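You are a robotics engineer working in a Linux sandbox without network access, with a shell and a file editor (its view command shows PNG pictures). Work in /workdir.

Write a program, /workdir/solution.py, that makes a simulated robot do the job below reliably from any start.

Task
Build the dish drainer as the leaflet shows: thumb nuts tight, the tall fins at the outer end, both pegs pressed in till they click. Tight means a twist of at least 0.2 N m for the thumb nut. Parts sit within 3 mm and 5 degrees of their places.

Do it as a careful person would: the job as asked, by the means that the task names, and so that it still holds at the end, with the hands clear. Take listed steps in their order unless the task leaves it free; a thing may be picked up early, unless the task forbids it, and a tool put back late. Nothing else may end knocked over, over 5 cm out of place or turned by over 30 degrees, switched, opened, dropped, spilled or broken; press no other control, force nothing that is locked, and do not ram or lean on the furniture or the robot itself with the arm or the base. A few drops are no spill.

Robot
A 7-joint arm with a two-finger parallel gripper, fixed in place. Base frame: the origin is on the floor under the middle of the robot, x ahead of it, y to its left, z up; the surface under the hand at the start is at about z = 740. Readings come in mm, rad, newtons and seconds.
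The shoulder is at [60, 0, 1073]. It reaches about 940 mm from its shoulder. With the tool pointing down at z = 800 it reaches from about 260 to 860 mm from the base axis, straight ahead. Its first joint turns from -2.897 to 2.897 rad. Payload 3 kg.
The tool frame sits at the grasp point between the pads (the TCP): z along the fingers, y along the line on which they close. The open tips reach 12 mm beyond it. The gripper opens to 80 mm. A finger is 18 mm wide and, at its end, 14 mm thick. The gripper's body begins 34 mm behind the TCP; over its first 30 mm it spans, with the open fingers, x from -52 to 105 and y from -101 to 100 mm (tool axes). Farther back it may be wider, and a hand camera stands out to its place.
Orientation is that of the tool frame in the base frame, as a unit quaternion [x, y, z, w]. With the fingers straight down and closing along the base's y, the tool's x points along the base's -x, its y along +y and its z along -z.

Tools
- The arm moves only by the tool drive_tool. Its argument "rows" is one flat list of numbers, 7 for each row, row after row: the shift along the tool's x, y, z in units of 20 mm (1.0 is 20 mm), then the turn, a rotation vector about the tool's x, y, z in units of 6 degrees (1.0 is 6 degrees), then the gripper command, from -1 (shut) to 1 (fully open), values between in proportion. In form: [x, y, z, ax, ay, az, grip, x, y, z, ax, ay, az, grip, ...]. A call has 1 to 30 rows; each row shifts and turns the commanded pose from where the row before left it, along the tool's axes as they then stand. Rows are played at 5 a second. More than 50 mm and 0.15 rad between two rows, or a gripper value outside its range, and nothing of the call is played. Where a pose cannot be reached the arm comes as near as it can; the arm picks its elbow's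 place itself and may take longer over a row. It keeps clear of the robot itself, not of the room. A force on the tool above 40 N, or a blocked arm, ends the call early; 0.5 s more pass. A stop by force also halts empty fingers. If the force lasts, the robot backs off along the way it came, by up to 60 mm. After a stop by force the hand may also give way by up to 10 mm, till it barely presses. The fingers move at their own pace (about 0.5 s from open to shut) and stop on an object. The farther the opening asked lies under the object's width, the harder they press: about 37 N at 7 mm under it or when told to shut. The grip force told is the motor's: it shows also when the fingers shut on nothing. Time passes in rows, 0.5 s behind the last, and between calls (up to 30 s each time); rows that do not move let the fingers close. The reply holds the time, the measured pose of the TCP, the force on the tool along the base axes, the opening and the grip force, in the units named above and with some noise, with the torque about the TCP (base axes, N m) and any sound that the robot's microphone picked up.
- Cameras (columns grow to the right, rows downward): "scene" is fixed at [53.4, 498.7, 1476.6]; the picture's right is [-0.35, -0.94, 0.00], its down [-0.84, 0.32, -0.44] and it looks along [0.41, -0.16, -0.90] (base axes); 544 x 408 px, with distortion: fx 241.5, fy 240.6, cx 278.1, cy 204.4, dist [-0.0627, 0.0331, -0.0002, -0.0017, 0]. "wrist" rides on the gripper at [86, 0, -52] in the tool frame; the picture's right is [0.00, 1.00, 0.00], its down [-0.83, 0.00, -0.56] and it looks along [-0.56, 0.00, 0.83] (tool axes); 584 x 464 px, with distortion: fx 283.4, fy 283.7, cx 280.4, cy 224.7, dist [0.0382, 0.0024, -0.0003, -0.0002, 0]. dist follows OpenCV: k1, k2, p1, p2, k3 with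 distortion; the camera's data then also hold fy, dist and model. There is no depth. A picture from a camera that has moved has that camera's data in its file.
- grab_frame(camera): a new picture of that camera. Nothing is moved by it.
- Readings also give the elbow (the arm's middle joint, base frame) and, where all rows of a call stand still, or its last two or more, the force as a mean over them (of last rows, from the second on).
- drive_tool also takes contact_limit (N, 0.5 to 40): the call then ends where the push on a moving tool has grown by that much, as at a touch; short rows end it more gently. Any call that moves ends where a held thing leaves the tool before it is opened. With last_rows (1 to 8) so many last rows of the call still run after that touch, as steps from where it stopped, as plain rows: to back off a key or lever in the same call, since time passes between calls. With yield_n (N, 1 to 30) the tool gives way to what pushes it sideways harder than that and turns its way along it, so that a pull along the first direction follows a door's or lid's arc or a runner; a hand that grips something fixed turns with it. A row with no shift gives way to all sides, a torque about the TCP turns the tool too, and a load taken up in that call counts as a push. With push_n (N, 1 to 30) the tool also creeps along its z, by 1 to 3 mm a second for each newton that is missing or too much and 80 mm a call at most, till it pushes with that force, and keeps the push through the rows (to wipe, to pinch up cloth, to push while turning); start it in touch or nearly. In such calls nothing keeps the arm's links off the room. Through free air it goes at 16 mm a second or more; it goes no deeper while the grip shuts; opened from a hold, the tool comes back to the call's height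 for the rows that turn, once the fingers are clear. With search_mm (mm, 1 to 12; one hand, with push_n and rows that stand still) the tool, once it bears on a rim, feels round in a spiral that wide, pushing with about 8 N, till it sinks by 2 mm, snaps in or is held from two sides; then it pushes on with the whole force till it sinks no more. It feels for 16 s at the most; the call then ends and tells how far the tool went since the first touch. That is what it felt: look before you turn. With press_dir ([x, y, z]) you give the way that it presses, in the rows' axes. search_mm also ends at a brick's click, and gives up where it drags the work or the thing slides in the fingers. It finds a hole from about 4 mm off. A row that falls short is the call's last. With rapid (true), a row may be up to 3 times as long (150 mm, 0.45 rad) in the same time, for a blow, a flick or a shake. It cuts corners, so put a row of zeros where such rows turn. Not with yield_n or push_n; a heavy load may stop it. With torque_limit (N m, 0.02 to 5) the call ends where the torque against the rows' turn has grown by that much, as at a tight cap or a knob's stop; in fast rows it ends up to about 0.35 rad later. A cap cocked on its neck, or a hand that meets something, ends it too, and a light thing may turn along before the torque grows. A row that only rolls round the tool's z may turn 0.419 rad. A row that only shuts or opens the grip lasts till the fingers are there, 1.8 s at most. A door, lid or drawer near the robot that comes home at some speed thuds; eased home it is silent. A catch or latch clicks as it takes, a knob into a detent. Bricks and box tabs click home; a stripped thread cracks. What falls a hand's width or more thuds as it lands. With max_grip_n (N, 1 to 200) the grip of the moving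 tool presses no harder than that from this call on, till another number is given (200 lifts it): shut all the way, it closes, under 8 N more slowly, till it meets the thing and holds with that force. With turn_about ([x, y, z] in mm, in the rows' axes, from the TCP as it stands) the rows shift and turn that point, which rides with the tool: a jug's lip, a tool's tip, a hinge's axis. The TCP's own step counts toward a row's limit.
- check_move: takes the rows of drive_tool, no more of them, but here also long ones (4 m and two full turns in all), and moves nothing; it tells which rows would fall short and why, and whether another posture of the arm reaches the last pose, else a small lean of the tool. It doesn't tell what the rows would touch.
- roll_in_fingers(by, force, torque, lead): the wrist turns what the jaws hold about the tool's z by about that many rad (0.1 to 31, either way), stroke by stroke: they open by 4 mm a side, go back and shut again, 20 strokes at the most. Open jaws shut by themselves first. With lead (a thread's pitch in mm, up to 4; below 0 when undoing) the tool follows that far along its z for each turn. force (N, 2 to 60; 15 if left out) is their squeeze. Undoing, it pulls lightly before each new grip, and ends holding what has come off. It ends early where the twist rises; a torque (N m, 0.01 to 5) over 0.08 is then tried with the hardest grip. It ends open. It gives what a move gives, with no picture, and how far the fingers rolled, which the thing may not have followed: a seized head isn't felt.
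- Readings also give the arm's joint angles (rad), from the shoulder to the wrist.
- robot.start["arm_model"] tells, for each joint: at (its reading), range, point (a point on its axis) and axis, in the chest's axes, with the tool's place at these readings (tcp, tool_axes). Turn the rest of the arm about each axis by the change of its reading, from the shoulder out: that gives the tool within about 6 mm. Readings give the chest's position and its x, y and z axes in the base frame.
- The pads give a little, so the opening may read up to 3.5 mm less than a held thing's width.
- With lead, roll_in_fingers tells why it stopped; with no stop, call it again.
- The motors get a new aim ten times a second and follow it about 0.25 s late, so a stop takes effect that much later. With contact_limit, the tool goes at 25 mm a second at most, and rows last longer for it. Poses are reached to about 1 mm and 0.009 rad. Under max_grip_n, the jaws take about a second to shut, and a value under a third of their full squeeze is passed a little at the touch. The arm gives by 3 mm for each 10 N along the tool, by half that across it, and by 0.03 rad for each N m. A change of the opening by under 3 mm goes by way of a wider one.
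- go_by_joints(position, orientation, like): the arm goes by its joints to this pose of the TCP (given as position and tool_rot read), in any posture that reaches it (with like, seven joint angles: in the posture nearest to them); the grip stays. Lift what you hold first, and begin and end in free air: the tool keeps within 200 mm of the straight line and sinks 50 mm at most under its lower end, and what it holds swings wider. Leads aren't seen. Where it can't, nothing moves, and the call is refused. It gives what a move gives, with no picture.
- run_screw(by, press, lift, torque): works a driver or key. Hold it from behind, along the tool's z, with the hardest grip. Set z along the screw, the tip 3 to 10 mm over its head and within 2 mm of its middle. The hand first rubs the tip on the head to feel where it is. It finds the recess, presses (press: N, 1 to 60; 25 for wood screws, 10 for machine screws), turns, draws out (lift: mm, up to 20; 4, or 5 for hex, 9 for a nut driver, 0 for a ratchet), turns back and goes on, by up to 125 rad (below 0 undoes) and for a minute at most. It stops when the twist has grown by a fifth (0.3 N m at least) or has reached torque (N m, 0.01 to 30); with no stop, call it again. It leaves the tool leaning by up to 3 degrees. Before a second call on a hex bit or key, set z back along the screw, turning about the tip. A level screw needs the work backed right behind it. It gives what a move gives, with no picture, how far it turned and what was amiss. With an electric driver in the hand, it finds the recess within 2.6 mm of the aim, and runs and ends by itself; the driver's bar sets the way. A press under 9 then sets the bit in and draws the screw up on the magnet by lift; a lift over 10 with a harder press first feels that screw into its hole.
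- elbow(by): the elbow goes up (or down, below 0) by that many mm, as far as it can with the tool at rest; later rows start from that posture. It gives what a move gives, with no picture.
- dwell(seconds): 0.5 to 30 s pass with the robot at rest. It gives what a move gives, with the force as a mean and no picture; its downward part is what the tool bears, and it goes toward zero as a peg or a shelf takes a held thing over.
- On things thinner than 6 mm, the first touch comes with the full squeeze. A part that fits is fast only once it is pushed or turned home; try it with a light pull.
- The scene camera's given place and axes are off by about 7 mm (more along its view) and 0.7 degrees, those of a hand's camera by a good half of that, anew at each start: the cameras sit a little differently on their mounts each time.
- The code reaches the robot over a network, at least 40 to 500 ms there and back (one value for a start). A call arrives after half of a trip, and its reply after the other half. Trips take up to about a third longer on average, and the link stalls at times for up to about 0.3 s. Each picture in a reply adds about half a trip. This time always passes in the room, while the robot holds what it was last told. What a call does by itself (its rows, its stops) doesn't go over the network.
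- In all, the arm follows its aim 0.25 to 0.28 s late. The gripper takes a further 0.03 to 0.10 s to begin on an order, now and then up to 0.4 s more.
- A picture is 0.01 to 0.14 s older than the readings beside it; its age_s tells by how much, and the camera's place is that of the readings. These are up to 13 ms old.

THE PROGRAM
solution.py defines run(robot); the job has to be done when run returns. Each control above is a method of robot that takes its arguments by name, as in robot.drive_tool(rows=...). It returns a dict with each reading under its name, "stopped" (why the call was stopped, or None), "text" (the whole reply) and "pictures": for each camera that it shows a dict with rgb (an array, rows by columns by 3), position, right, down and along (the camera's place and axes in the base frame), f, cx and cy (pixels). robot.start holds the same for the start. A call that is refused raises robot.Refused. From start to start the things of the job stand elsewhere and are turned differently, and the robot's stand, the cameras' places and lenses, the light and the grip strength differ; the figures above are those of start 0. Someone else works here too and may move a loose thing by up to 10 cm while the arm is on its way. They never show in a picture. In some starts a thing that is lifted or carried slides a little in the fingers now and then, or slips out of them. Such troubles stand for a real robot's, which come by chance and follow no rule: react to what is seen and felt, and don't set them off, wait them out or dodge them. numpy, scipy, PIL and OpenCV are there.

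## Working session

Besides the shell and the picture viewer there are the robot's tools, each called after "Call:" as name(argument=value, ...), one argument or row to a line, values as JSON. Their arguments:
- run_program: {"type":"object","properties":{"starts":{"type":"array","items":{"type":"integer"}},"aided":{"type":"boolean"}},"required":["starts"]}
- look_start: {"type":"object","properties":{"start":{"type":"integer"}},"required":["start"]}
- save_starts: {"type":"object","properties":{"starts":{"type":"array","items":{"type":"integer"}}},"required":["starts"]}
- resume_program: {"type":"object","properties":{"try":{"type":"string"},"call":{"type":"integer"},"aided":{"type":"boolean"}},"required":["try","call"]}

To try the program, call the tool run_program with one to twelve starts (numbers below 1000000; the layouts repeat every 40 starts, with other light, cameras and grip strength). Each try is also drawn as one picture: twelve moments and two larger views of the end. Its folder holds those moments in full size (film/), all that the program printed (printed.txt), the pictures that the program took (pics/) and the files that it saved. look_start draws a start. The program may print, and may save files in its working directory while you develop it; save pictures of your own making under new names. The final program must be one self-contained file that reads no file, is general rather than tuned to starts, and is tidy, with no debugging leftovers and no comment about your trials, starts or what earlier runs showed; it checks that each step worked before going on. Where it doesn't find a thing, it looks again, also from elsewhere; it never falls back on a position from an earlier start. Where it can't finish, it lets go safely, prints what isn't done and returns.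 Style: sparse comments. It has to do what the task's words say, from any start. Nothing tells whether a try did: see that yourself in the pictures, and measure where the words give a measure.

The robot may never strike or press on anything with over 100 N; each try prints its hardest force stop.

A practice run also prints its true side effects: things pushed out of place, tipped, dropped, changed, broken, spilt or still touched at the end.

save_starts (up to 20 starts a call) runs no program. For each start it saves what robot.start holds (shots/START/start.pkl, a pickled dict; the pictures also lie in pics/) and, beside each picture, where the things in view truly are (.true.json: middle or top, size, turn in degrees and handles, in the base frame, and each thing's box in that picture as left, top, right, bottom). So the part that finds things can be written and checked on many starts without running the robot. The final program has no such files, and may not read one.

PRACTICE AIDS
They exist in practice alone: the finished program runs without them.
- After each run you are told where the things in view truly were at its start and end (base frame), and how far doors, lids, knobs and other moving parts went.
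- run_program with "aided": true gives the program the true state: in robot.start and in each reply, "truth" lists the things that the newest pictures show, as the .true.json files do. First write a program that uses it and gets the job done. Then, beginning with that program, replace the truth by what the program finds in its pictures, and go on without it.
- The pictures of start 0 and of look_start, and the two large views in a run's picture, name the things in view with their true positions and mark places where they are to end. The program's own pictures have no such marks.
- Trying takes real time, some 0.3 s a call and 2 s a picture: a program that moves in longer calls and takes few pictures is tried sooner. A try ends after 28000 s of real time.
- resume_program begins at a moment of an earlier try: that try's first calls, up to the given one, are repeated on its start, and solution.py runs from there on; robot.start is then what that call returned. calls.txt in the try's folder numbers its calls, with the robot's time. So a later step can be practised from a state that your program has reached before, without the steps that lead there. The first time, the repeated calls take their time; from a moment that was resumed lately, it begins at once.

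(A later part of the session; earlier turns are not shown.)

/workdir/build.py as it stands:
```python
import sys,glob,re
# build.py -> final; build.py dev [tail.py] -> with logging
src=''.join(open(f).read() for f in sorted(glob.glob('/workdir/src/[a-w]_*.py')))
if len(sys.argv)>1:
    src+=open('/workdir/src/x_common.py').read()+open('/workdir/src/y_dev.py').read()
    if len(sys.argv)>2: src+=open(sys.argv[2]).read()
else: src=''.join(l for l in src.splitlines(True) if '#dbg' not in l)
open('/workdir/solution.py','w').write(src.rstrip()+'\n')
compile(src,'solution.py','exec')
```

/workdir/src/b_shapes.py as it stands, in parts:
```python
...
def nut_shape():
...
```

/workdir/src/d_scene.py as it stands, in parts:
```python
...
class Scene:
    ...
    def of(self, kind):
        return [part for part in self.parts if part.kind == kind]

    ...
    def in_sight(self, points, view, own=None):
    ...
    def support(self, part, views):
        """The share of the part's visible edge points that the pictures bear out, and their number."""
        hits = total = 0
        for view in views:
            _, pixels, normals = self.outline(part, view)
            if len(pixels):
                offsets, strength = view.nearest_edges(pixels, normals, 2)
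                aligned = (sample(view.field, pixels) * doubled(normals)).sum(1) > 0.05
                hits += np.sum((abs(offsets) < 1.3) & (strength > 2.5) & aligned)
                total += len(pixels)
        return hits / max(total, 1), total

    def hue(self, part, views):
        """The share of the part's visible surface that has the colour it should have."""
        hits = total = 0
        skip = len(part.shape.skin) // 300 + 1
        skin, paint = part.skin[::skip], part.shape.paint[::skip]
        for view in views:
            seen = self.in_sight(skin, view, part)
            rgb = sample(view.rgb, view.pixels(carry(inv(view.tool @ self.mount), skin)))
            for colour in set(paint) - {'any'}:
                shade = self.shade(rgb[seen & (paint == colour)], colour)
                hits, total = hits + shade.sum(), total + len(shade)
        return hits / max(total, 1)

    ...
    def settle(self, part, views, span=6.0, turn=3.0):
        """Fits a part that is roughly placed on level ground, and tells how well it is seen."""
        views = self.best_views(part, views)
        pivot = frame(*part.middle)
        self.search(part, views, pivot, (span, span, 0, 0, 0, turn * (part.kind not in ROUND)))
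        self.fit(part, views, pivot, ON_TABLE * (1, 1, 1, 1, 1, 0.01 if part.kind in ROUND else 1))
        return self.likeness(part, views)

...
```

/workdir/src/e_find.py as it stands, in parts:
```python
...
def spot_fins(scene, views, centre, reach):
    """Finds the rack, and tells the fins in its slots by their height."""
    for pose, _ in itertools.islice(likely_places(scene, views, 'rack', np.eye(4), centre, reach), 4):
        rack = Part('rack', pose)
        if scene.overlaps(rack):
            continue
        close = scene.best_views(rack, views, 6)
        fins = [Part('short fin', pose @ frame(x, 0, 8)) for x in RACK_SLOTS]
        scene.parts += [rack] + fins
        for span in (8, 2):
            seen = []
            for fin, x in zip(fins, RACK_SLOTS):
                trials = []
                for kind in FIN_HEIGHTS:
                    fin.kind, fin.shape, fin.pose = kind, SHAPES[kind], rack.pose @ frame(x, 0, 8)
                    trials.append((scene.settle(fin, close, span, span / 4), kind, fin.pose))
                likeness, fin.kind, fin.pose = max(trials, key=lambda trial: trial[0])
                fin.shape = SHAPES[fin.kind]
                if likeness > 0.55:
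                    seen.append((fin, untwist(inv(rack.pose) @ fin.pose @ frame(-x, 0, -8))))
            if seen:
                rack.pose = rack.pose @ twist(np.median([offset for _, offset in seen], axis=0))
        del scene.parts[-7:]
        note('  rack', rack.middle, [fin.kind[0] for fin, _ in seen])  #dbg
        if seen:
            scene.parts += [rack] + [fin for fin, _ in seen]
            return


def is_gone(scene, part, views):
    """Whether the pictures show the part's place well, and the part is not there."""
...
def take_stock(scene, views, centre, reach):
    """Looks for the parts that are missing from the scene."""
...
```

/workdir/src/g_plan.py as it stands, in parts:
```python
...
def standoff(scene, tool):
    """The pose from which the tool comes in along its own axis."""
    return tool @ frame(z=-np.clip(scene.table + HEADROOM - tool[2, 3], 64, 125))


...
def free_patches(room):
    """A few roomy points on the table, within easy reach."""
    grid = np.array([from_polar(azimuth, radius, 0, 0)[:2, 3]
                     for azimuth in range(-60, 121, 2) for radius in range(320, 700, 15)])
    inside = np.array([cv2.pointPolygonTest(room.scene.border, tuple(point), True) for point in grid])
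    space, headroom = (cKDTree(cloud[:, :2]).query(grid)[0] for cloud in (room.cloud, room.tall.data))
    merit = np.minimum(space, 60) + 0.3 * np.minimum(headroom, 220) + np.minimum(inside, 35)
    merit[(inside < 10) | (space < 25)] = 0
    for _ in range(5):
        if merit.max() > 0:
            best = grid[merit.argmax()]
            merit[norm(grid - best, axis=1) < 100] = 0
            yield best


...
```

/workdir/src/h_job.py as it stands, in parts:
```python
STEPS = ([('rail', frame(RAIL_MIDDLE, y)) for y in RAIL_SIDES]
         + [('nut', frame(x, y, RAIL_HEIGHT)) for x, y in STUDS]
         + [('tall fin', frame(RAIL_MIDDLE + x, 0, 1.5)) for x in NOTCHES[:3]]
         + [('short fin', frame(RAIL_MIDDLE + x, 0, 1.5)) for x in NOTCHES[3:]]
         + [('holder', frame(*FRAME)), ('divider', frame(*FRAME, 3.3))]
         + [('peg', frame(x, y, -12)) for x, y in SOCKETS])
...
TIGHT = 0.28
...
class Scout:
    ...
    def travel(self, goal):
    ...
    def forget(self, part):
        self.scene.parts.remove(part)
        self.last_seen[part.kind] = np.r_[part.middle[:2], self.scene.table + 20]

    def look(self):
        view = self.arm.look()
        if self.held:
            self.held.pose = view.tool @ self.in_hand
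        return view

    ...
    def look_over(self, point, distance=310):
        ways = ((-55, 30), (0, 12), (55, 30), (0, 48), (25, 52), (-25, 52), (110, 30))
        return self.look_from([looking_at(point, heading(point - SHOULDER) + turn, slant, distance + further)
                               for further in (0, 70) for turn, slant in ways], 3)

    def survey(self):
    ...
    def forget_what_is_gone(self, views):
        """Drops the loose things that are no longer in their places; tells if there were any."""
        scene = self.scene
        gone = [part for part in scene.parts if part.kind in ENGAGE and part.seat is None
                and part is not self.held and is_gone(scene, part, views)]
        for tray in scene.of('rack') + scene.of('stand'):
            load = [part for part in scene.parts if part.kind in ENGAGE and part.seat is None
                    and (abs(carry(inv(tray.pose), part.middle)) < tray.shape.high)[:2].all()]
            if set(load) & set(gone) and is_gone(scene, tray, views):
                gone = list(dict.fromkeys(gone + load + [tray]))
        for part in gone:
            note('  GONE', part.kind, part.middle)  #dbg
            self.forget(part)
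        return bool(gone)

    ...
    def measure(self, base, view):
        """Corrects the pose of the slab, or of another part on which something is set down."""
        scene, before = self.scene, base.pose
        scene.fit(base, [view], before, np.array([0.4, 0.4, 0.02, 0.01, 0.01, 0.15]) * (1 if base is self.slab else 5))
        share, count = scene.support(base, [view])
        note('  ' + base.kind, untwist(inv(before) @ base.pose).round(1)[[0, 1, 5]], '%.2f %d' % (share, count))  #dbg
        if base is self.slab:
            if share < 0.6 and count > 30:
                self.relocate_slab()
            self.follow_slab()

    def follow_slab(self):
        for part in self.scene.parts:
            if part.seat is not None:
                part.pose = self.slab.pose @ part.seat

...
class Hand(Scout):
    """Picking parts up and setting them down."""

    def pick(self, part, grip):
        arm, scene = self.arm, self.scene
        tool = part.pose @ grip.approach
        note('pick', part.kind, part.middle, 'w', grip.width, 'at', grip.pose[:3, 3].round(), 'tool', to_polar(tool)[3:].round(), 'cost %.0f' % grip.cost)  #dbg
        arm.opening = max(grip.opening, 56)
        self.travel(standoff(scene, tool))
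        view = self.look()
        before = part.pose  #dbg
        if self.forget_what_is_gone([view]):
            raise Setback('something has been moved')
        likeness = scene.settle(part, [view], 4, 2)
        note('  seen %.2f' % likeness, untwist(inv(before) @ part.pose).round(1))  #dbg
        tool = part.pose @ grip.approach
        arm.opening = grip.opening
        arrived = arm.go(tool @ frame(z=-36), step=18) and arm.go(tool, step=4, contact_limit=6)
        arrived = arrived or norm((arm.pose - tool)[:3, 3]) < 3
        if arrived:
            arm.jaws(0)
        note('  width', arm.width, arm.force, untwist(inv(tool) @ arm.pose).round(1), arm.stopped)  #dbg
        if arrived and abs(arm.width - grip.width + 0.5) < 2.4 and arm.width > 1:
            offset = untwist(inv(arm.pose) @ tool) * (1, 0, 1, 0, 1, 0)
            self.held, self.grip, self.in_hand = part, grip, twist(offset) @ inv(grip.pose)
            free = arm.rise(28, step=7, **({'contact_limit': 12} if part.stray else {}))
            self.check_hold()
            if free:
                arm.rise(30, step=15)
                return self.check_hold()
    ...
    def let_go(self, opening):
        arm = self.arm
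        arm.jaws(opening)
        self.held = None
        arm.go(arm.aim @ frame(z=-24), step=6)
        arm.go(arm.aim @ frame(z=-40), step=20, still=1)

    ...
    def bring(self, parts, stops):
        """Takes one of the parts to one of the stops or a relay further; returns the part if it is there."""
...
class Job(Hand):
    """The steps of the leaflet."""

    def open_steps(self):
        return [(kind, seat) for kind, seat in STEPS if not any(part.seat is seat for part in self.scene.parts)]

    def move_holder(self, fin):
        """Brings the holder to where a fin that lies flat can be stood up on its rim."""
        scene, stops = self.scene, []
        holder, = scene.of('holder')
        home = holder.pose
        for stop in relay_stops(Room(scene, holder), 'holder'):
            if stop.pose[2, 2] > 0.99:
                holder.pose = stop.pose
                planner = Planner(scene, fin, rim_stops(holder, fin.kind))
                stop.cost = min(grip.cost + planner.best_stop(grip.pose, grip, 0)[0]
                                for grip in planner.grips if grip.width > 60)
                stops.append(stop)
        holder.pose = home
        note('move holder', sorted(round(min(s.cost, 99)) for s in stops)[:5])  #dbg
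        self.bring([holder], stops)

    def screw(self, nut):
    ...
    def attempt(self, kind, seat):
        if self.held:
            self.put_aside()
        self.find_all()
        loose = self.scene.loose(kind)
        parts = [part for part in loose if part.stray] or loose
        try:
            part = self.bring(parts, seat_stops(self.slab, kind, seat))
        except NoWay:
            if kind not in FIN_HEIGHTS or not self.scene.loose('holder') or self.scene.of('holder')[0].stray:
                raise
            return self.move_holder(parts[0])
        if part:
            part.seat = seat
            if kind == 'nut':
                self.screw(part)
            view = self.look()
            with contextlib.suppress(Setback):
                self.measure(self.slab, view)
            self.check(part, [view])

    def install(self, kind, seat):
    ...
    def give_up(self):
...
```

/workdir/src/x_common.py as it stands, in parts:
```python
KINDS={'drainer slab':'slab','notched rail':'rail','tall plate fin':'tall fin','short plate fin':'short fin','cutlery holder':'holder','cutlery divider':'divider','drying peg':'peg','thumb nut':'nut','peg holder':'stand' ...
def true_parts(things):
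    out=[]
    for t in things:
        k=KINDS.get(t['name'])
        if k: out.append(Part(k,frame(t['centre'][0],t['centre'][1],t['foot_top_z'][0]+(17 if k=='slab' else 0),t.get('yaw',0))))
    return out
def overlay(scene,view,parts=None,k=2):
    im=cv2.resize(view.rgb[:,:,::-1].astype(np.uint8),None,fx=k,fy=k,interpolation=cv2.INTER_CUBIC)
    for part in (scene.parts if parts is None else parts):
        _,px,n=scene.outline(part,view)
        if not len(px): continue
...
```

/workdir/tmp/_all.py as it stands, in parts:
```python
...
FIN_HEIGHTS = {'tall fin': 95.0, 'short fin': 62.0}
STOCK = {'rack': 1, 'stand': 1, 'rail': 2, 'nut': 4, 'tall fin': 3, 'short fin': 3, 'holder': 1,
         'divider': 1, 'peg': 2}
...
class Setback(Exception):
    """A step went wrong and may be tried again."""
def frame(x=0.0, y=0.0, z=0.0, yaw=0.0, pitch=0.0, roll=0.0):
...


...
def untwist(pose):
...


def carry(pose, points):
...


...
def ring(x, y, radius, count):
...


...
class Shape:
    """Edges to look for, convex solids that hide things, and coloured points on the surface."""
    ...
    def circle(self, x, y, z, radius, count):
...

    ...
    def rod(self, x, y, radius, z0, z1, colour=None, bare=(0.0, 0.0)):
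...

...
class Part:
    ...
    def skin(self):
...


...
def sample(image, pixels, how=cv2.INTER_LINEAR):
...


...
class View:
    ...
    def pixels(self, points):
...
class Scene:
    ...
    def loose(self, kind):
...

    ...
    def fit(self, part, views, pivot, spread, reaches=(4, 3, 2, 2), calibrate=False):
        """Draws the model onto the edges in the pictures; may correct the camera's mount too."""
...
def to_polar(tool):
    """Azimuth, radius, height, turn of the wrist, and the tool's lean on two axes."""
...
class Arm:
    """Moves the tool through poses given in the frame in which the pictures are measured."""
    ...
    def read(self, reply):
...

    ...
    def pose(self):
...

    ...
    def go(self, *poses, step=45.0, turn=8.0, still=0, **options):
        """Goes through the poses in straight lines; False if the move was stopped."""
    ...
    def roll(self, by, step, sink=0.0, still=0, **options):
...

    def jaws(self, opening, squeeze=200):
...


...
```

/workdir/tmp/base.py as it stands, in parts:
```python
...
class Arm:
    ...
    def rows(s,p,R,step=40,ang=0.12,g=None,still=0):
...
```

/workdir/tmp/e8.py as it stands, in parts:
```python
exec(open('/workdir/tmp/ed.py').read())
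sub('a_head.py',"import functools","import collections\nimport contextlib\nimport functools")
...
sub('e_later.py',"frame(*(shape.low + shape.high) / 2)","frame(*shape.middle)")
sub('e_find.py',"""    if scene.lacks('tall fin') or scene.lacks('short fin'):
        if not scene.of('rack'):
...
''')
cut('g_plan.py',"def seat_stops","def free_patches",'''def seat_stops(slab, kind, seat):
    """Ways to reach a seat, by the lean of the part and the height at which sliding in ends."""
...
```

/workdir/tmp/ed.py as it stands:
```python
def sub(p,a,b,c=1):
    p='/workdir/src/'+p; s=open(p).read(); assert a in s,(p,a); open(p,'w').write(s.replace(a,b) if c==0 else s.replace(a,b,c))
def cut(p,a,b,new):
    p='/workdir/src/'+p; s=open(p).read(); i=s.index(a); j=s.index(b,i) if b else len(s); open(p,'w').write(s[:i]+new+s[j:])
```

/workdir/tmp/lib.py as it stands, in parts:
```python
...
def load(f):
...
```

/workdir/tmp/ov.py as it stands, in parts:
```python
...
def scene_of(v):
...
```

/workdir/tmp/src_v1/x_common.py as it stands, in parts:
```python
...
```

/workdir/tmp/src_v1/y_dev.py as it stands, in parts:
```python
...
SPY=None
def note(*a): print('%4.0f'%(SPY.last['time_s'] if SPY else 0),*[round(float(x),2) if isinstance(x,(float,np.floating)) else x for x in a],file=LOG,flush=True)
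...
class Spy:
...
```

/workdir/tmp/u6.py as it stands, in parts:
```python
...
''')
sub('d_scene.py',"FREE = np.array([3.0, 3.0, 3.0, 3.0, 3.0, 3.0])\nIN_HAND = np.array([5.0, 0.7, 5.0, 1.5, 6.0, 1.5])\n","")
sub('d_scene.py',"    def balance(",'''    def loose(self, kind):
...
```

```bash
cd /workdir; grep -rl "roll_in" runs/*/calls.txt | head; grep -rh -i "twist\|rolled" runs/00*/printed.txt runs/01[0-7]*/printed.txt runs/01[0-7]*/log.txt 2>/dev/null | cut -c1-420 | head -20; grep -n "def screw" -A48 tmp/src_v1/h_job.py; grep -n "def nut_shape" -A10 tmp/src_v1/b_shapes.py
```

```text
runs/012_start0/calls.txt
fingers rolled: 6.301
{'stopped': None, 'time_s': 132.8, 'position': [529.0, 317.1, 797.8], 'tool_rot': [-0.434, 0.901, -0.001, 0.002], 'force': [0.0, -0.1, 1.2], 'mean force': [0.17, 0.0, -0.11], 'torque': [-0.03, 0.01, 0.01], 'grip_width': 40.8, 'grip_force': 0.0, 'joint angles': [0.942, 0.546, -0.325, 2.136, 0.342, 0.504, -0.536], 'elbow': [217.9, 171.6, 1301.9], 'chest position': [-0.1, -0.0, 1073.0], 'chest axes': [[1.0, 0.0, 0.0], [
fingers rolled: 18.326
    print('grip', part.kind, untwist(grip.pose @ HAND_DOWN).round(), grip.opening)
313:    def screw(self, seat):
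314-        arm = self.arm
315-        seated = self.slab.pose @ seat @ self.grip.pose
316-        low, high = Room(self.scene, self.held).sweep(seated)
317-        axes = from_polar(*to_polar(seated)[:3], high) @ inv(self.grip.pose)
318-        end = seat @ frame(yaw=heading(axes[:3, 0]) - heading(self.slab.pose[:3, 0]))
319-        self.slide_in(end)
320-        arm.rise(-1)
321-        stud = to_polar(self.slab.pose @ seat)[:2]
322-        start, floor, turned = arm.aim[2, 3], self.tool_for(end)[2, 3], high - low
323-        arm.jaws(0, 12)
324-        arm.roll(20, 7)
325-        arm.roll(high - low - 20, 23.9, torque_limit=0.1)
326-        arm.rise(3, step=1, contact_limit=3.5)
327-        note('  sweep', low, high, 'pull', arm.force, (arm.stopped or '')[:30])  #dbg
328-        if not arm.stopped and arm.force[2] > -2.5:
329-            arm.jaws(0)
330-            arm.rise(20, step=5)
331-            raise Setback('the nut did not catch the thread')
332-        part, self.held = self.held, None
333-        part.seat, part.pose = seat, self.slab.pose @ seat
334-        snug = False
335-        while turned < 4000:
336-            arm.jaws(34)
337-            arm.roll(to_polar(arm.aim)[3] - high, 23.9)
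338-            arm.go(from_polar(*stud, max(floor, start - THREAD_PITCH * turned / 360), high))
339-            arm.jaws(0, 200 if snug else 9)
340-            if snug:
341-                free = arm.roll(min(high - low, 72), 2.5, torque_limit=TIGHT)
342-            else:
343-                free = arm.roll(high - low, 23.9, torque_limit=0.1)
344-            turned += max(5, high - to_polar(arm.pose)[3])
345-            note('  stroke %.0f' % turned, arm.width, arm.force, arm.torque[2], (arm.stopped or '')[:60])  #dbg
346-            if snug and not free:
347-                return self.let_go(34)
348-            snug = not free
349-        self.let_go(34)
350-        raise Failed('a nut does not get tight')
351-
352-    def misfit(self, part, views):
353-        """How far a part lies from its seat, in mm and degrees, and how well it is seen."""
354-        seat = part.pose = self.slab.pose @ part.seat
355-        self.scene.fit(part, views, seat, (1, 1, 1, 0.3, 3 if part.kind in FIN_HEIGHTS else 0.3, 0.3), (6, 4, 3, 2))
356-        error, likeness = untwist(inv(seat) @ part.pose), self.scene.likeness(part, views)
357-        part.pose = seat
358-        note('  sits', part.kind, error.round(1), '%.2f' % likeness)  #dbg
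359-        return error, likeness
360-
361-    def install(self, kind, seat):
117:def nut_shape():
118-    shape = Shape('teal')
119-    shape.circle(0, 0, 15.8, 12.2, 24)
120-    shape.circle(0, 0, 15.8, 3.1, 10)
121-    shape.rod(0, 0, 12.3, 4, 15.8, bare=(2, 2))
122-    shape.prism(ring(0, 0, 9, 10), 0, 4)
123-    return shape
124-
125-
126-def fin_shape(height):
127-    shape = Shape('wood')
```

```bash
cd /workdir; cat tmp/zoom.py; R=runs/020_start44; python3 - <<'E'
exec(open('/workdir/tmp/lib.py').read())
R='/workdir/runs/020_start44/'
ims=[]
for n in ('p0056','p0064','p0167','p0169','p0171','p0151'):
    v=load(R+n+'.pkl'); parts=[Part(k,p) for k,p,s in v.o['parts'] if k=='nut']
    cam=inv(v.tool@v.o['mount'])
    if n in('p0167','p0169','p0171'): parts=[Part('nut',frame(-41.4,550.5,740))]
    p=min(parts,key=lambda p:norm(carry(cam,p.middle)))
    c=v.pixels(carry(cam,p.middle)); d=norm(carry(cam,p.middle)); h=int(283*24/d)
    im=cv2.getRectSubPix(v.rgb[:,:,::-1].astype(np.uint8),(2*h,2*h),tuple(map(float,c)))
    im=cv2.resize(im,(400,400),interpolation=cv2.INTER_CUBIC)[::-1,::-1]; ims.append((255*(im/255)**0.6).astype(np.uint8))
cv2.imwrite('/workdir/tmp/o1.png',np.vstack([np.hstack(ims[:3]),np.hstack(ims[3:])]))
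E
```

```text
exec(open('/workdir/tmp/ov.py').read().split("if __name__")[0])
# zoom.py out k u0 u1 v0 v1 files (flipped coordinates)
out,k=sys.argv[1],int(sys.argv[2]);u0,u1,v0,v1=map(int,sys.argv[3:7]);ims=[]
for f in sys.argv[7:]:
    V=load(f); sc=scene_of(V); im=overlay(sc,V,[] if 'RAW' in os.environ else [sc.parts[V.o['held']]] if V.o['held'] is not None else None,k=k)[k*v0:k*v1,k*u0:k*u1].copy()
    cv2.putText(im,f.split('/')[-1][:-4],(3,16),0,0.55,(0,0,255),2); ims.append(im)
cv2.imwrite(out,np.hstack(ims))
```

View /workdir/tmp/o1.png

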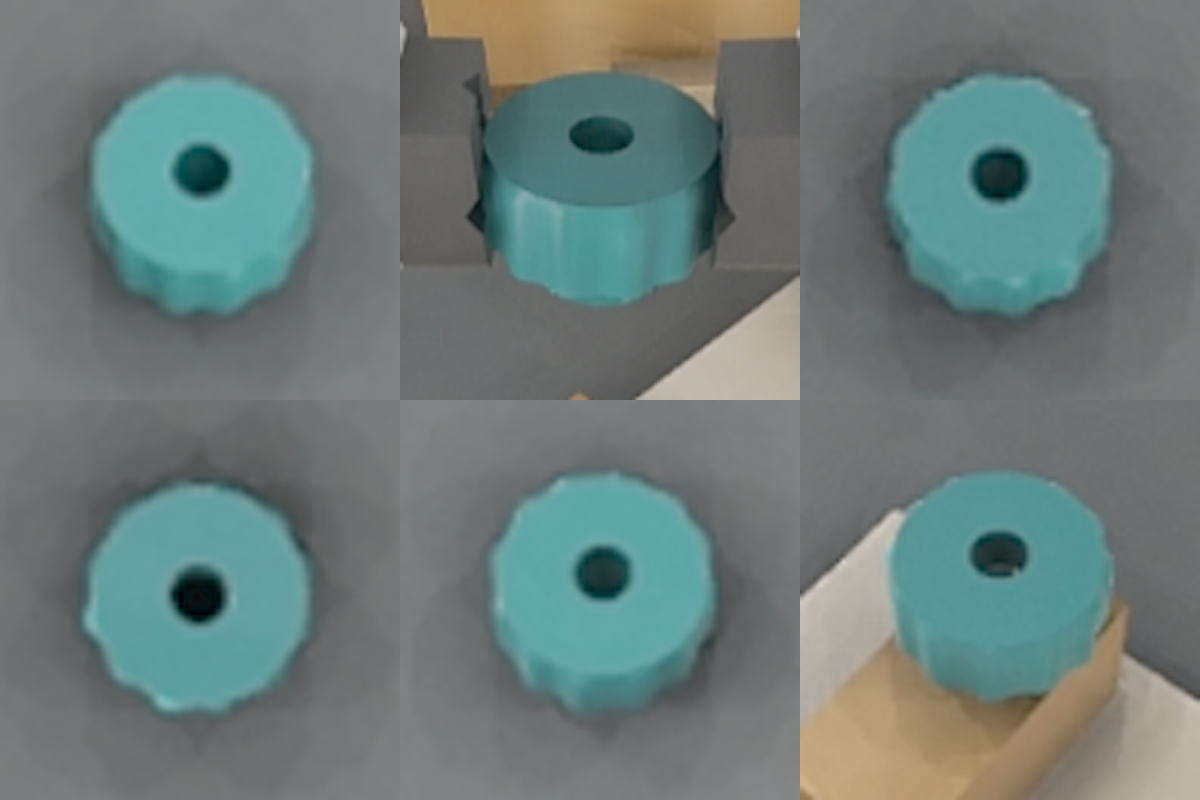

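```bash
cd /workdir; python3 - <<'E'
exec(open('/workdir/tmp/ov.py').read().split("if __name__")[0])
ims=[]
fs=[]
for d in ('020_start44','020_start46'):
    L=open(f'/workdir/runs/{d}/log.txt').read().splitlines()
    for i,l in enumerate(L):
        if '[p' in l and 'in hand' in L[i+1] and '785.]' in L[i-1]: fs.append(f'/workdir/runs/{d}/'+l.split('[')[1][:5]+'.pkl')
top=Shape('teal'); top.circle(0,0,15.8,12.2,24); top.circle(0,0,15.8,3.1,10); top.rod(0,0,12.3,8,15.8,bare=(2,2))
for f in fs[:6]:
    v=load(f); sc=scene_of(v); p=sc.parts[v.o['held']]; p.shape=top
    sc.fit(p,[v],v.tool,(2,0.5,2,0.2,0.6,0.2)); cam=inv(v.tool@sc.mount)
    c=v.pixels(carry(cam,carry(p.pose,(0,0,8)))); h=48; k=4.4
    im=cv2.warpAffine(v.rgb[:,:,::-1].astype(np.uint8),np.float32([[k,0,k*(h-c[0])],[0,k,k*(h-c[1])]]),(int(2*h*k),)*2,flags=cv2.INTER_CUBIC); im=(255*(im/255)**0.6).astype(np.uint8)
    for z,r,col in ((15.8,12.2,(0,0,255)),(4,12.5,(0,255,255)),(0,12.5,(255,0,255)),(0,9,(255,0,0))):
        for q in v.pixels(carry(cam@p.pose,np.c_[ring(0,0,r,48),np.full(48,z)])): cv2.circle(im,tuple(map(round,(q-c+h)*k)),1,col,-1)
    ims.append(im[::-1,::-1])
cv2.imwrite('/workdir/tmp/o1.png',np.vstack([np.hstack(ims[:3]),np.hstack(ims[3:])]))
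E
```

```text
(no output)
```

View /workdir/tmp/o1.png

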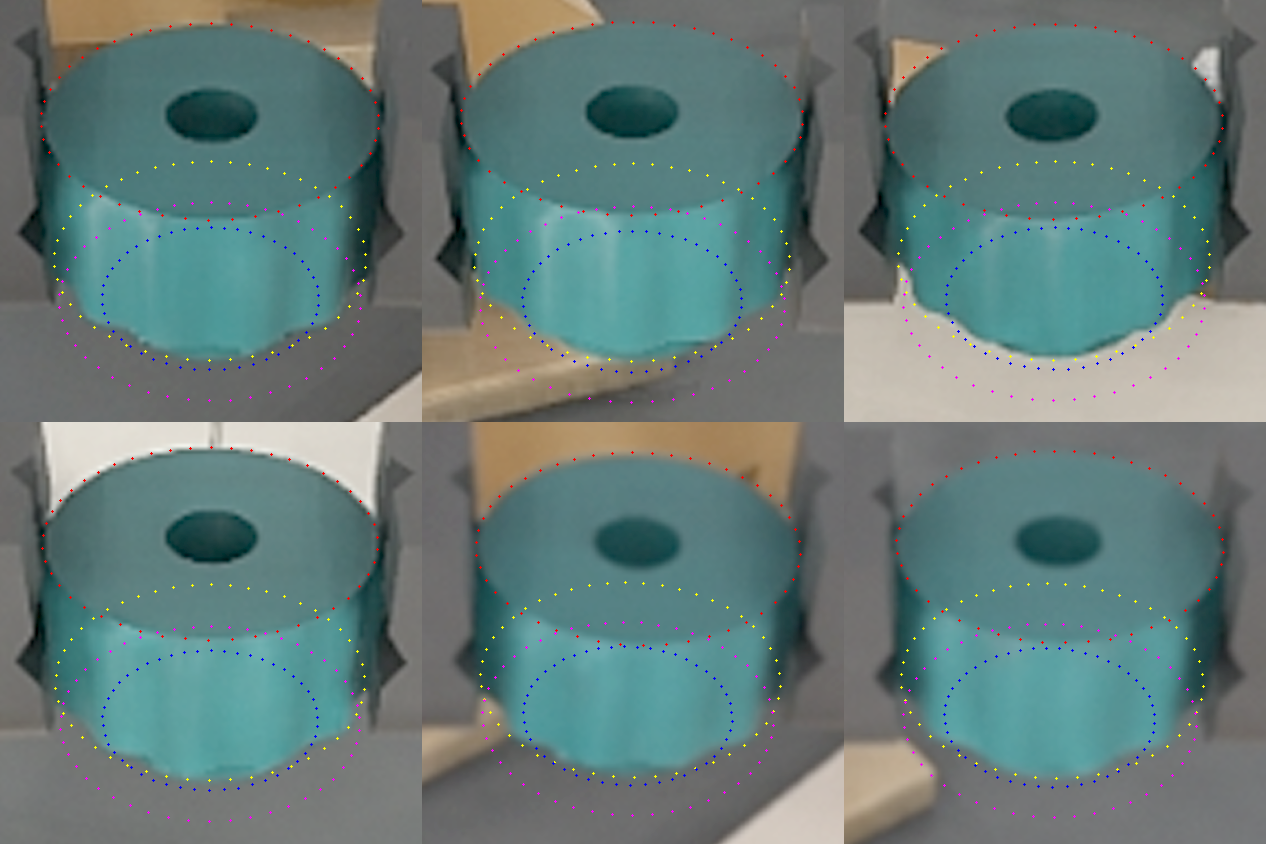

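```bash
cd /workdir; python3 - <<'E'
exec(open('tmp/ed.py').read())
cut('b_shapes.py',"def nut_shape():","def fin_shape","""def nut_shape():
    shape = Shape('teal')
    for z, radius, count in ((15.8, 12.2, 24), (15.8, 3.1, 10), (5, 12.2, 24), (0, 7.7, 16), (0, 3.1, 10)):
        shape.circle(0, 0, z, radius, count)
    shape.rod(0, 0, 12.3, 5, 15.8, bare=(2, 2))
    shape.rod(0, 0, 7.7, 0, 5, bare=(1, 1))
    return shape


""")
E
grep -B1 -E "seen 0.42|0.63 170|sits divider .* 0.54|holder .*0.46|seen 0.71" runs/020_start46/log.txt | grep -B0 '\[p'; grep -B2 "sits divider .* 0.54" runs/020_start46/log.txt | head -1
```

```text
1196   [p0659]
--
1225   [p0676]
--
1290   [p0719]
1254   [p0692]
```

```bash
cd /workdir; R=runs/020_start46; python3 tmp/ov.py tmp/o1.png 2 1.2 $R/p0676.pkl $R/p0719.pkl $R/p0692.pkl $R/$(grep -B3 "holder .*0.46" $R/log.txt | grep -o 'p0[0-9]*').pkl
```

```text
(no output)
```

View /workdir/tmp/o1.png

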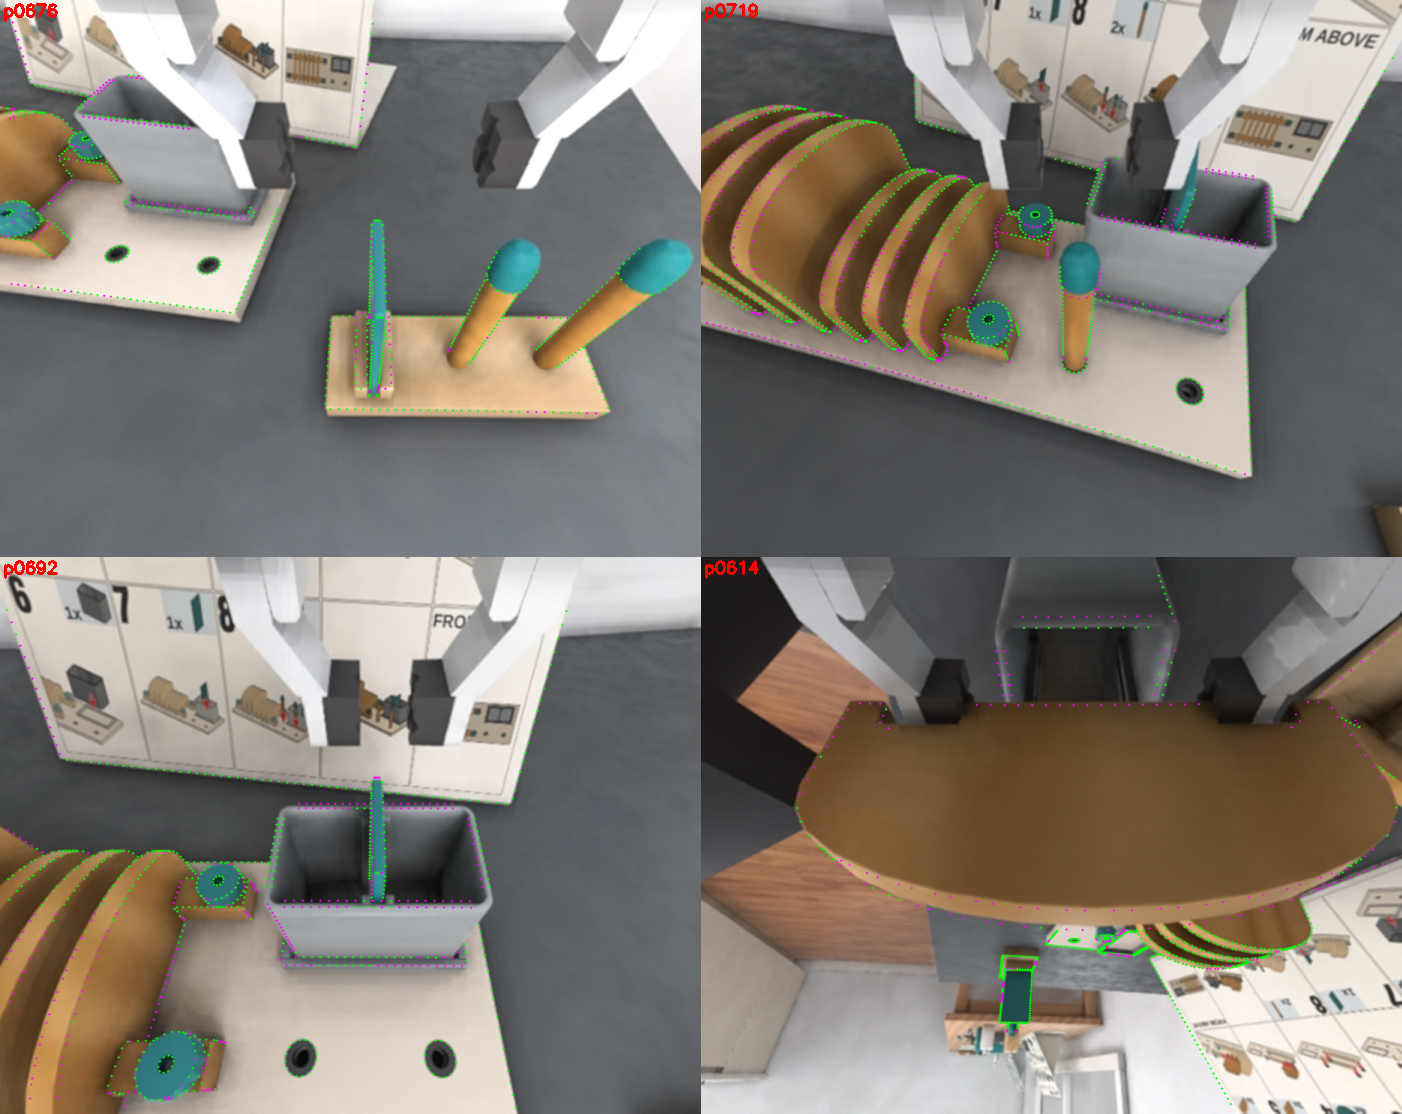

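```bash
cd /workdir; python3 - <<'E'
exec(open('tmp/ed.py').read())
cut('d_scene.py',"        hits = total = 0\n        skip = len(part.shape.skin) // 300","            for colour in set(paint)","""        hits = total = 0
        shape, skip = part.shape, len(part.shape.skin) // 300 + 1
        paint, inner = shape.paint[::skip], shape.skin[::skip].clip(shape.low + 1.5, shape.high - 1.5)
        for view in views:
            seen = self.in_sight(part.skin[::skip], view, part)
            rgb = sample(view.rgb, view.pixels(carry(inv(view.tool @ self.mount) @ part.pose, inner)))
""")
sub('e_find.py',"        if seen:\n            scene.parts += [rack]","        if seen or scene.settle(rack, close) > 0.7:\n            scene.parts += [rack]")
sub('h_job.py',"            if set(load) & set(gone) and is_gone(scene, tray, views):","            if set(load) & set(gone):")
sub('h_job.py',"arm.go(arm.aim @ frame(z=-40), step=20, still=1)","arm.go(arm.aim @ frame(z=-40), step=20, still=2)")
sub('g_plan.py',"np.minimum(inside, 35)","np.minimum(inside, 50)")
cut('h_job.py',"    def pick(self, part, grip):","        note('  width'","""    def aim_at(self, part, grip):
        \"\"\"Measures the part afresh, and returns the pose of the tool for the grip.\"\"\"
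        view = self.look()
        before = part.pose  #dbg
        if self.forget_what_is_gone([view]):
            self.arm.go(standoff(self.scene, before @ grip.approach), step=15)
            raise Setback('something has been moved')
        likeness = self.scene.settle(part, [view], 4, 2)
        note('  seen %.2f' % likeness, untwist(inv(before) @ part.pose).round(1))  #dbg
        return part.pose @ grip.approach

    def pick(self, part, grip):
        arm, tool = self.arm, part.pose @ grip.approach
        note('pick', part.kind, part.middle, 'w', grip.width, 'at', grip.pose[:3, 3].round(), 'tool', to_polar(tool)[3:].round(), 'cost %.0f' % grip.cost)  #dbg
        arm.opening = max(grip.opening, 56)
        self.travel(standoff(self.scene, tool))
        tool = self.aim_at(part, grip)
        arm.opening = grip.opening
        if arm.go(tool @ frame(z=-36), step=5, still=1, contact_limit=8):
            tool = self.aim_at(part, grip)
            arm.go(tool @ frame(z=-32), tool, step=4, contact_limit=6)
        arrived = norm((arm.pose - tool)[:3, 3]) < 3
        if arrived:
            arm.jaws(0)
""")
sub('h_job.py',"""        before = part.pose  #dbg
        if self.forget_what_is_gone([view]):
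            self.arm.go(standoff(self.scene, before @ grip.approach), step=15)
""","""        before = part.pose  #dbg
        if self.forget_what_is_gone([view]):
            self.arm.go(standoff(self.scene, part.pose @ grip.approach), step=15)
""")
cut('h_job.py',"        except NoWay:\n","        if part:\n","""        except NoWay:
            if self.forget_what_is_gone(self.look_over(parts[0].middle)):
                return
            if kind in FIN_HEIGHTS and parts[0].pose[2, 2] < 0.8 and not self.holder_moved:
                return self.move_holder(parts[0])
            raise
""")
sub('h_job.py','''    """The steps of the leaflet."""
''','''    """The steps of the leaflet."""

    holder_moved = False
''')
sub('h_job.py',"        self.bring([holder], stops)\n","        self.holder_moved = bool(self.bring([holder], stops))\n")
sub('h_job.py',"""            self.follow_slab()

    def follow_slab""","""            self.follow_slab()
        elif share < 0.25 and count > 30:
            self.forget(base)
            raise Setback(f'the {base.kind} has been moved')

    def follow_slab""")
E
cat > tmp/t5.py <<'E'
exec(open('/workdir/tmp/ov.py').read().split("if __name__")[0])
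R='/workdir/runs/020_start44/'
L=open(R+'log.txt').read().splitlines()
ps=[l.split('[')[1][:5] for l in L if '[p' in l and 880<int(l.split()[0])<925]
print(ps)
V=[load(R+p+'.pkl') for p in ps[1:4]]; sc=scene_of(V[0]); sc.tint=V[0].o['tint']
sc.parts=[p for p in sc.parts if p.kind!='rack' and not(p.kind=='short fin')]
t=time.time(); take_stock(sc,V,np.array([211,751,760.]),280); print([(p.kind,p.middle) for p in sc.parts[-4:]],time.time()-t)
r=sc.of('rack')[0]; print(sc.settle(r,V),r.middle)
v=load('/workdir/runs/020_start46/p0676.pkl'); sc=scene_of(v); sc.tint=v.o['tint']; print(sc.settle(sc.of('divider')[0],[v]), sc.likeness(sc.of('stand')[0],[v]))
R='/workdir/runs/020_start46/'
L=open(R+'log.txt').read().splitlines()
for p in [l.split('[')[1][:5] for l in L if '[p' in l and int(l.split()[0])>1160]:
    v=load(R+p+'.pkl'); sc=scene_of(v); sc.tint=v.o['tint']; r=sc.of('rack')[0]; s=sc.support(r,[v]); 
    if s[1]>40: print(p,s,sc.settle(r,[v]))
E
OMP_NUM_THREADS=1 python3 tmp/t5.py
```

```text
['p0519', 'p0521', 'p0523', 'p0525', 'p0527', 'p0529', 'p0531', 'p0533', 'p0535', 'p0537']
  rack [205.74 777.18 752.2 ] ['s', 's', 's']
[('rack', array([205.74, 777.18, 752.2 ])), ('short fin', array([222.48, 693.84, 779.2 ])), ('short fin', array([202.22, 793.83, 779.1 ])), ('short fin', array([196.23, 827.28, 779.2 ]))] 3.7026021480560303
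0.7752442996742671 [205.28 782.92 752.07]
0.8938053097345132 0.8956521739130435
p0659 (np.float64(0.9074074074074074), 54) 0.8545454545454545
p0748 (np.float64(0.9629629629629629), 54) 0.9615384615384616
p0750 (np.float64(0.7698412698412699), 126) 0.8145161290322581
p0752 (np.float64(0.7168141592920354), 113) 0.8035714285714286
```

```bash
cd /workdir; python3 - <<'E'
exec(open('tmp/ed.py').read())
sub('h_job.py','''    """The steps of the leaflet."""

    holder_moved = False
''','''    """The steps of the leaflet."""
''')
sub('h_job.py',"    def install(self, kind, seat):\n","    def install(self, kind, seat):\n        self.holder_moved = False\n")
E
cat > tmp/drop_tail.py <<'E'
# practice only: lets parts go on purpose, to exercise the recovery
RNG=np.random.default_rng(); DROP={'left':None,'armed':False}
P={'rail':0.4,'nut':0.3,'tall fin':0.3,'short fin':0.3,'holder':0.5,'divider':0.5,'peg':0.4}
_play=Arm.play
def play(self,rows,**o):
    if DROP['left'] is not None and self.opening==0 and np.any(rows):
        k=DROP['left']
        if k<len(rows):
            DROP['left']=None
            if k: _play(self,rows[:k],**o)
            self.opening=min(80,self.width+14); _play(self,[np.zeros(6)]); note('  DROPPED',self.pose[:3,3].round())
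            self.opening=0; _play(self,[np.zeros(6)]*3)
            self.stopped='the held thing left the tool'; self.aim=self.pose
            return False
        DROP['left']=k-len(rows)-3
        if DROP['left']<0: DROP['left']=0
    return _play(self,rows,**o)
Arm.play=play
_pick=Hand.pick
def pick(self,part,grip):
    _j=self.arm.jaws
    def jaws(opening,squeeze=200):
        _j(opening,squeeze)
        if opening==0 and DROP['armed']: DROP['armed']=False; DROP['left']=int(RNG.integers(5,22))
    self.arm.jaws=jaws
    try: _pick(self,part,grip)
    finally: self.arm.jaws=_j
Hand.pick=pick
_look2=Hand.look
def look(self):
    DROP['left']=None if self.held else DROP['left']
    return _look2(self)
Hand.look=look
_screw=Job.screw; TEST=[RNG.random()<0.3]
def screw(self,nut):
    global TIGHT
    if not TEST[0]: return
    TEST[0]=False; arm=self.arm; _lg=self.let_go
    def let_go(o):
        if o==34:
            for i in range(12):
                arm.roll(3,3,still=2); a=arm.torque[2]; r=[]
                for j in range(2): arm.play([np.zeros(6)]*4); r.append(arm.torque[2])
                note('   EXTRA',a,*r,arm.width)
        _lg(o)
    self.let_go=let_go
    try: _screw(self,nut)
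    finally: self.let_go=_lg
Job.screw=screw
_check=Job.check
Job.check=lambda self,part,views: True if part.kind=='nut' else _check(self,part,views)
def _run(robot):
    robot=Spy(robot); job=Job(robot); job.survey()
    for kind,seat in STEPS:
        if SPY.last['time_s']>1500: break
        DROP['armed']=RNG.random()<P[kind]; DROP['left']=None; t=SPY.last['time_s']
        try: job.install(kind,seat)
        except Failed as e:
            note('FAILED',kind,e); print('FAILED',kind,e); job.give_up()
            lost=[p for p in job.scene.loose(kind) if p.stray]
            for p in lost: p.kind='x'
            STOCK[kind]=len(job.scene.of(kind))
            if kind=='rail': break
E
python3 build.py dev tmp/drop_tail.py
cat > tmp/sm.py <<'E'
import sys,glob,re
nums=lambda s:[float(x) for x in re.findall(r'-?\d+\.?\d*',s)]
for d in sorted(sum([glob.glob('/workdir/runs/%s*'%a) for a in sys.argv[1:]],[])):
    try: L=open(d+'/log.txt').read().splitlines()
    except: print(d,'no log'); continue
    print('==',d.split('/')[-1],L[-1].strip())
    cur=''; n=0; pic=''; rec=False
    for i,l in enumerate(L):
        w=l.split()
        if '[p' in l: pic=w[1][3:6]
        if ' pick ' in l: cur=' '.join(w[2:4]).split('[')[0][:7]; n=0
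        bad=any(k in l for k in('GONE','LOST','travel','Error','File "','WARN','FAILED','move holder',' rack ' if i>35 else '@@')) or ('HEARD' in l and 'snap' not in l and 'thud' not in l)
        if 'SETBACK' in l and 'slipped' not in l and 'moved' not in l: bad=True
        if 'LOST' in l: l=('drop ' if 'DROPPED' in ''.join(L[i-3:i]) else 'SLIP ')+l[l.index('['):l.index(']')+1]; l=w[0]+' '+l
        if 'fallen' in l and 'fallen' not in ''.join(L[i+1:i+6]): bad=True
        if ' to ' in l and 'slab' not in l: bad=True
        if 'found' in l and i>35: bad=True
        if 'down [' in l: n+=1; bad=n==5
        if 'sits' in l:
            v=nums(l.split('[')[1]); bad=max(map(abs,v[:6]))>2.4 or v[6]<0.5
        if 'in hand' in l and 'in hand' not in L[i-1] and i+1<len(L):
            a,b=nums(l.split('hand')[1]),nums(L[i+1].split('hand')[1]); 
            if b[0]>a[0]+0.1 or max(a[0],b[0])<0.45: bad=True; l=l.split('[')[0]+' ->'+L[i+1].split('hand')[1]
        if '  slab [' in l: v=nums(l.split('[')[1]); bad=max(map(abs,v[:2]))>1.5 or v[3]<0.6
        if 'seen' in l: v=nums(l.split('seen')[1]); bad=v[0]<0.55 or max(map(abs,v[1:]))>3
        if bad: print('  ',cur,pic,re.sub(r'\.(?=[ \]])','',re.sub(' +',' ',l)).replace('-0 ','0 ')[:130])
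E
```

```text
(no output)
```

Call:
run_program(
  starts=[56,57,58,59,60,61,62,63,64,65,66,67],
  aided=true,
)

```text
start 56: the simulator could not run this start; take another

start 57: the simulator could not run this start; take another

start 58: the simulator could not run this start; take another

start 59: the simulator could not run this start; take another

start 60: the simulator could not run this start; take another

start 61: the simulator could not run this start; take another

start 62: the simulator could not run this start; take another

start 63: the simulator could not run this start; take another

start 64: the simulator could not run this start; take another

start 65: the simulator could not run this start; take another

start 66: the simulator could not run this start; take another

start 67: the simulator could not run this start; take another
```

```bash
cd /workdir; ls runs | tail -14; ls runs/021* 2>/dev/null | head; df -h /workdir /tmp; du -sh runs; free -m; cd /tmp && mkdir -p imp && cd imp && python3 -c "
import runpy; g=runpy.run_path('/workdir/solution.py'); print('import ok', g['run'])"
```

```text
020_start44
020_start46
021_start56
021_start57
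021_start58
021_start59
021_start60
021_start61
021_start62
021_start63
021_start64
021_start65
021_start66
021_start67
runs/021_start56:
log.txt
p0002.pkl
p0004.pkl
p0006.pkl
p0008.pkl
p0010.pkl
p0012.pkl
p0014.pkl
p0016.pkl
Filesystem      Size  Used Avail Use% Mounted on
/dev/vda        252G  4.2G   78G   6% /
/dev/vda        252G  4.2G   78G   6% /
2.6G	runs
               total        used        free      shared  buff/cache   available
Mem:            3987         358        3326          13         541        3629
Swap:              0           0           0
import ok <function run at 0x7f8c0bd9a340>
```

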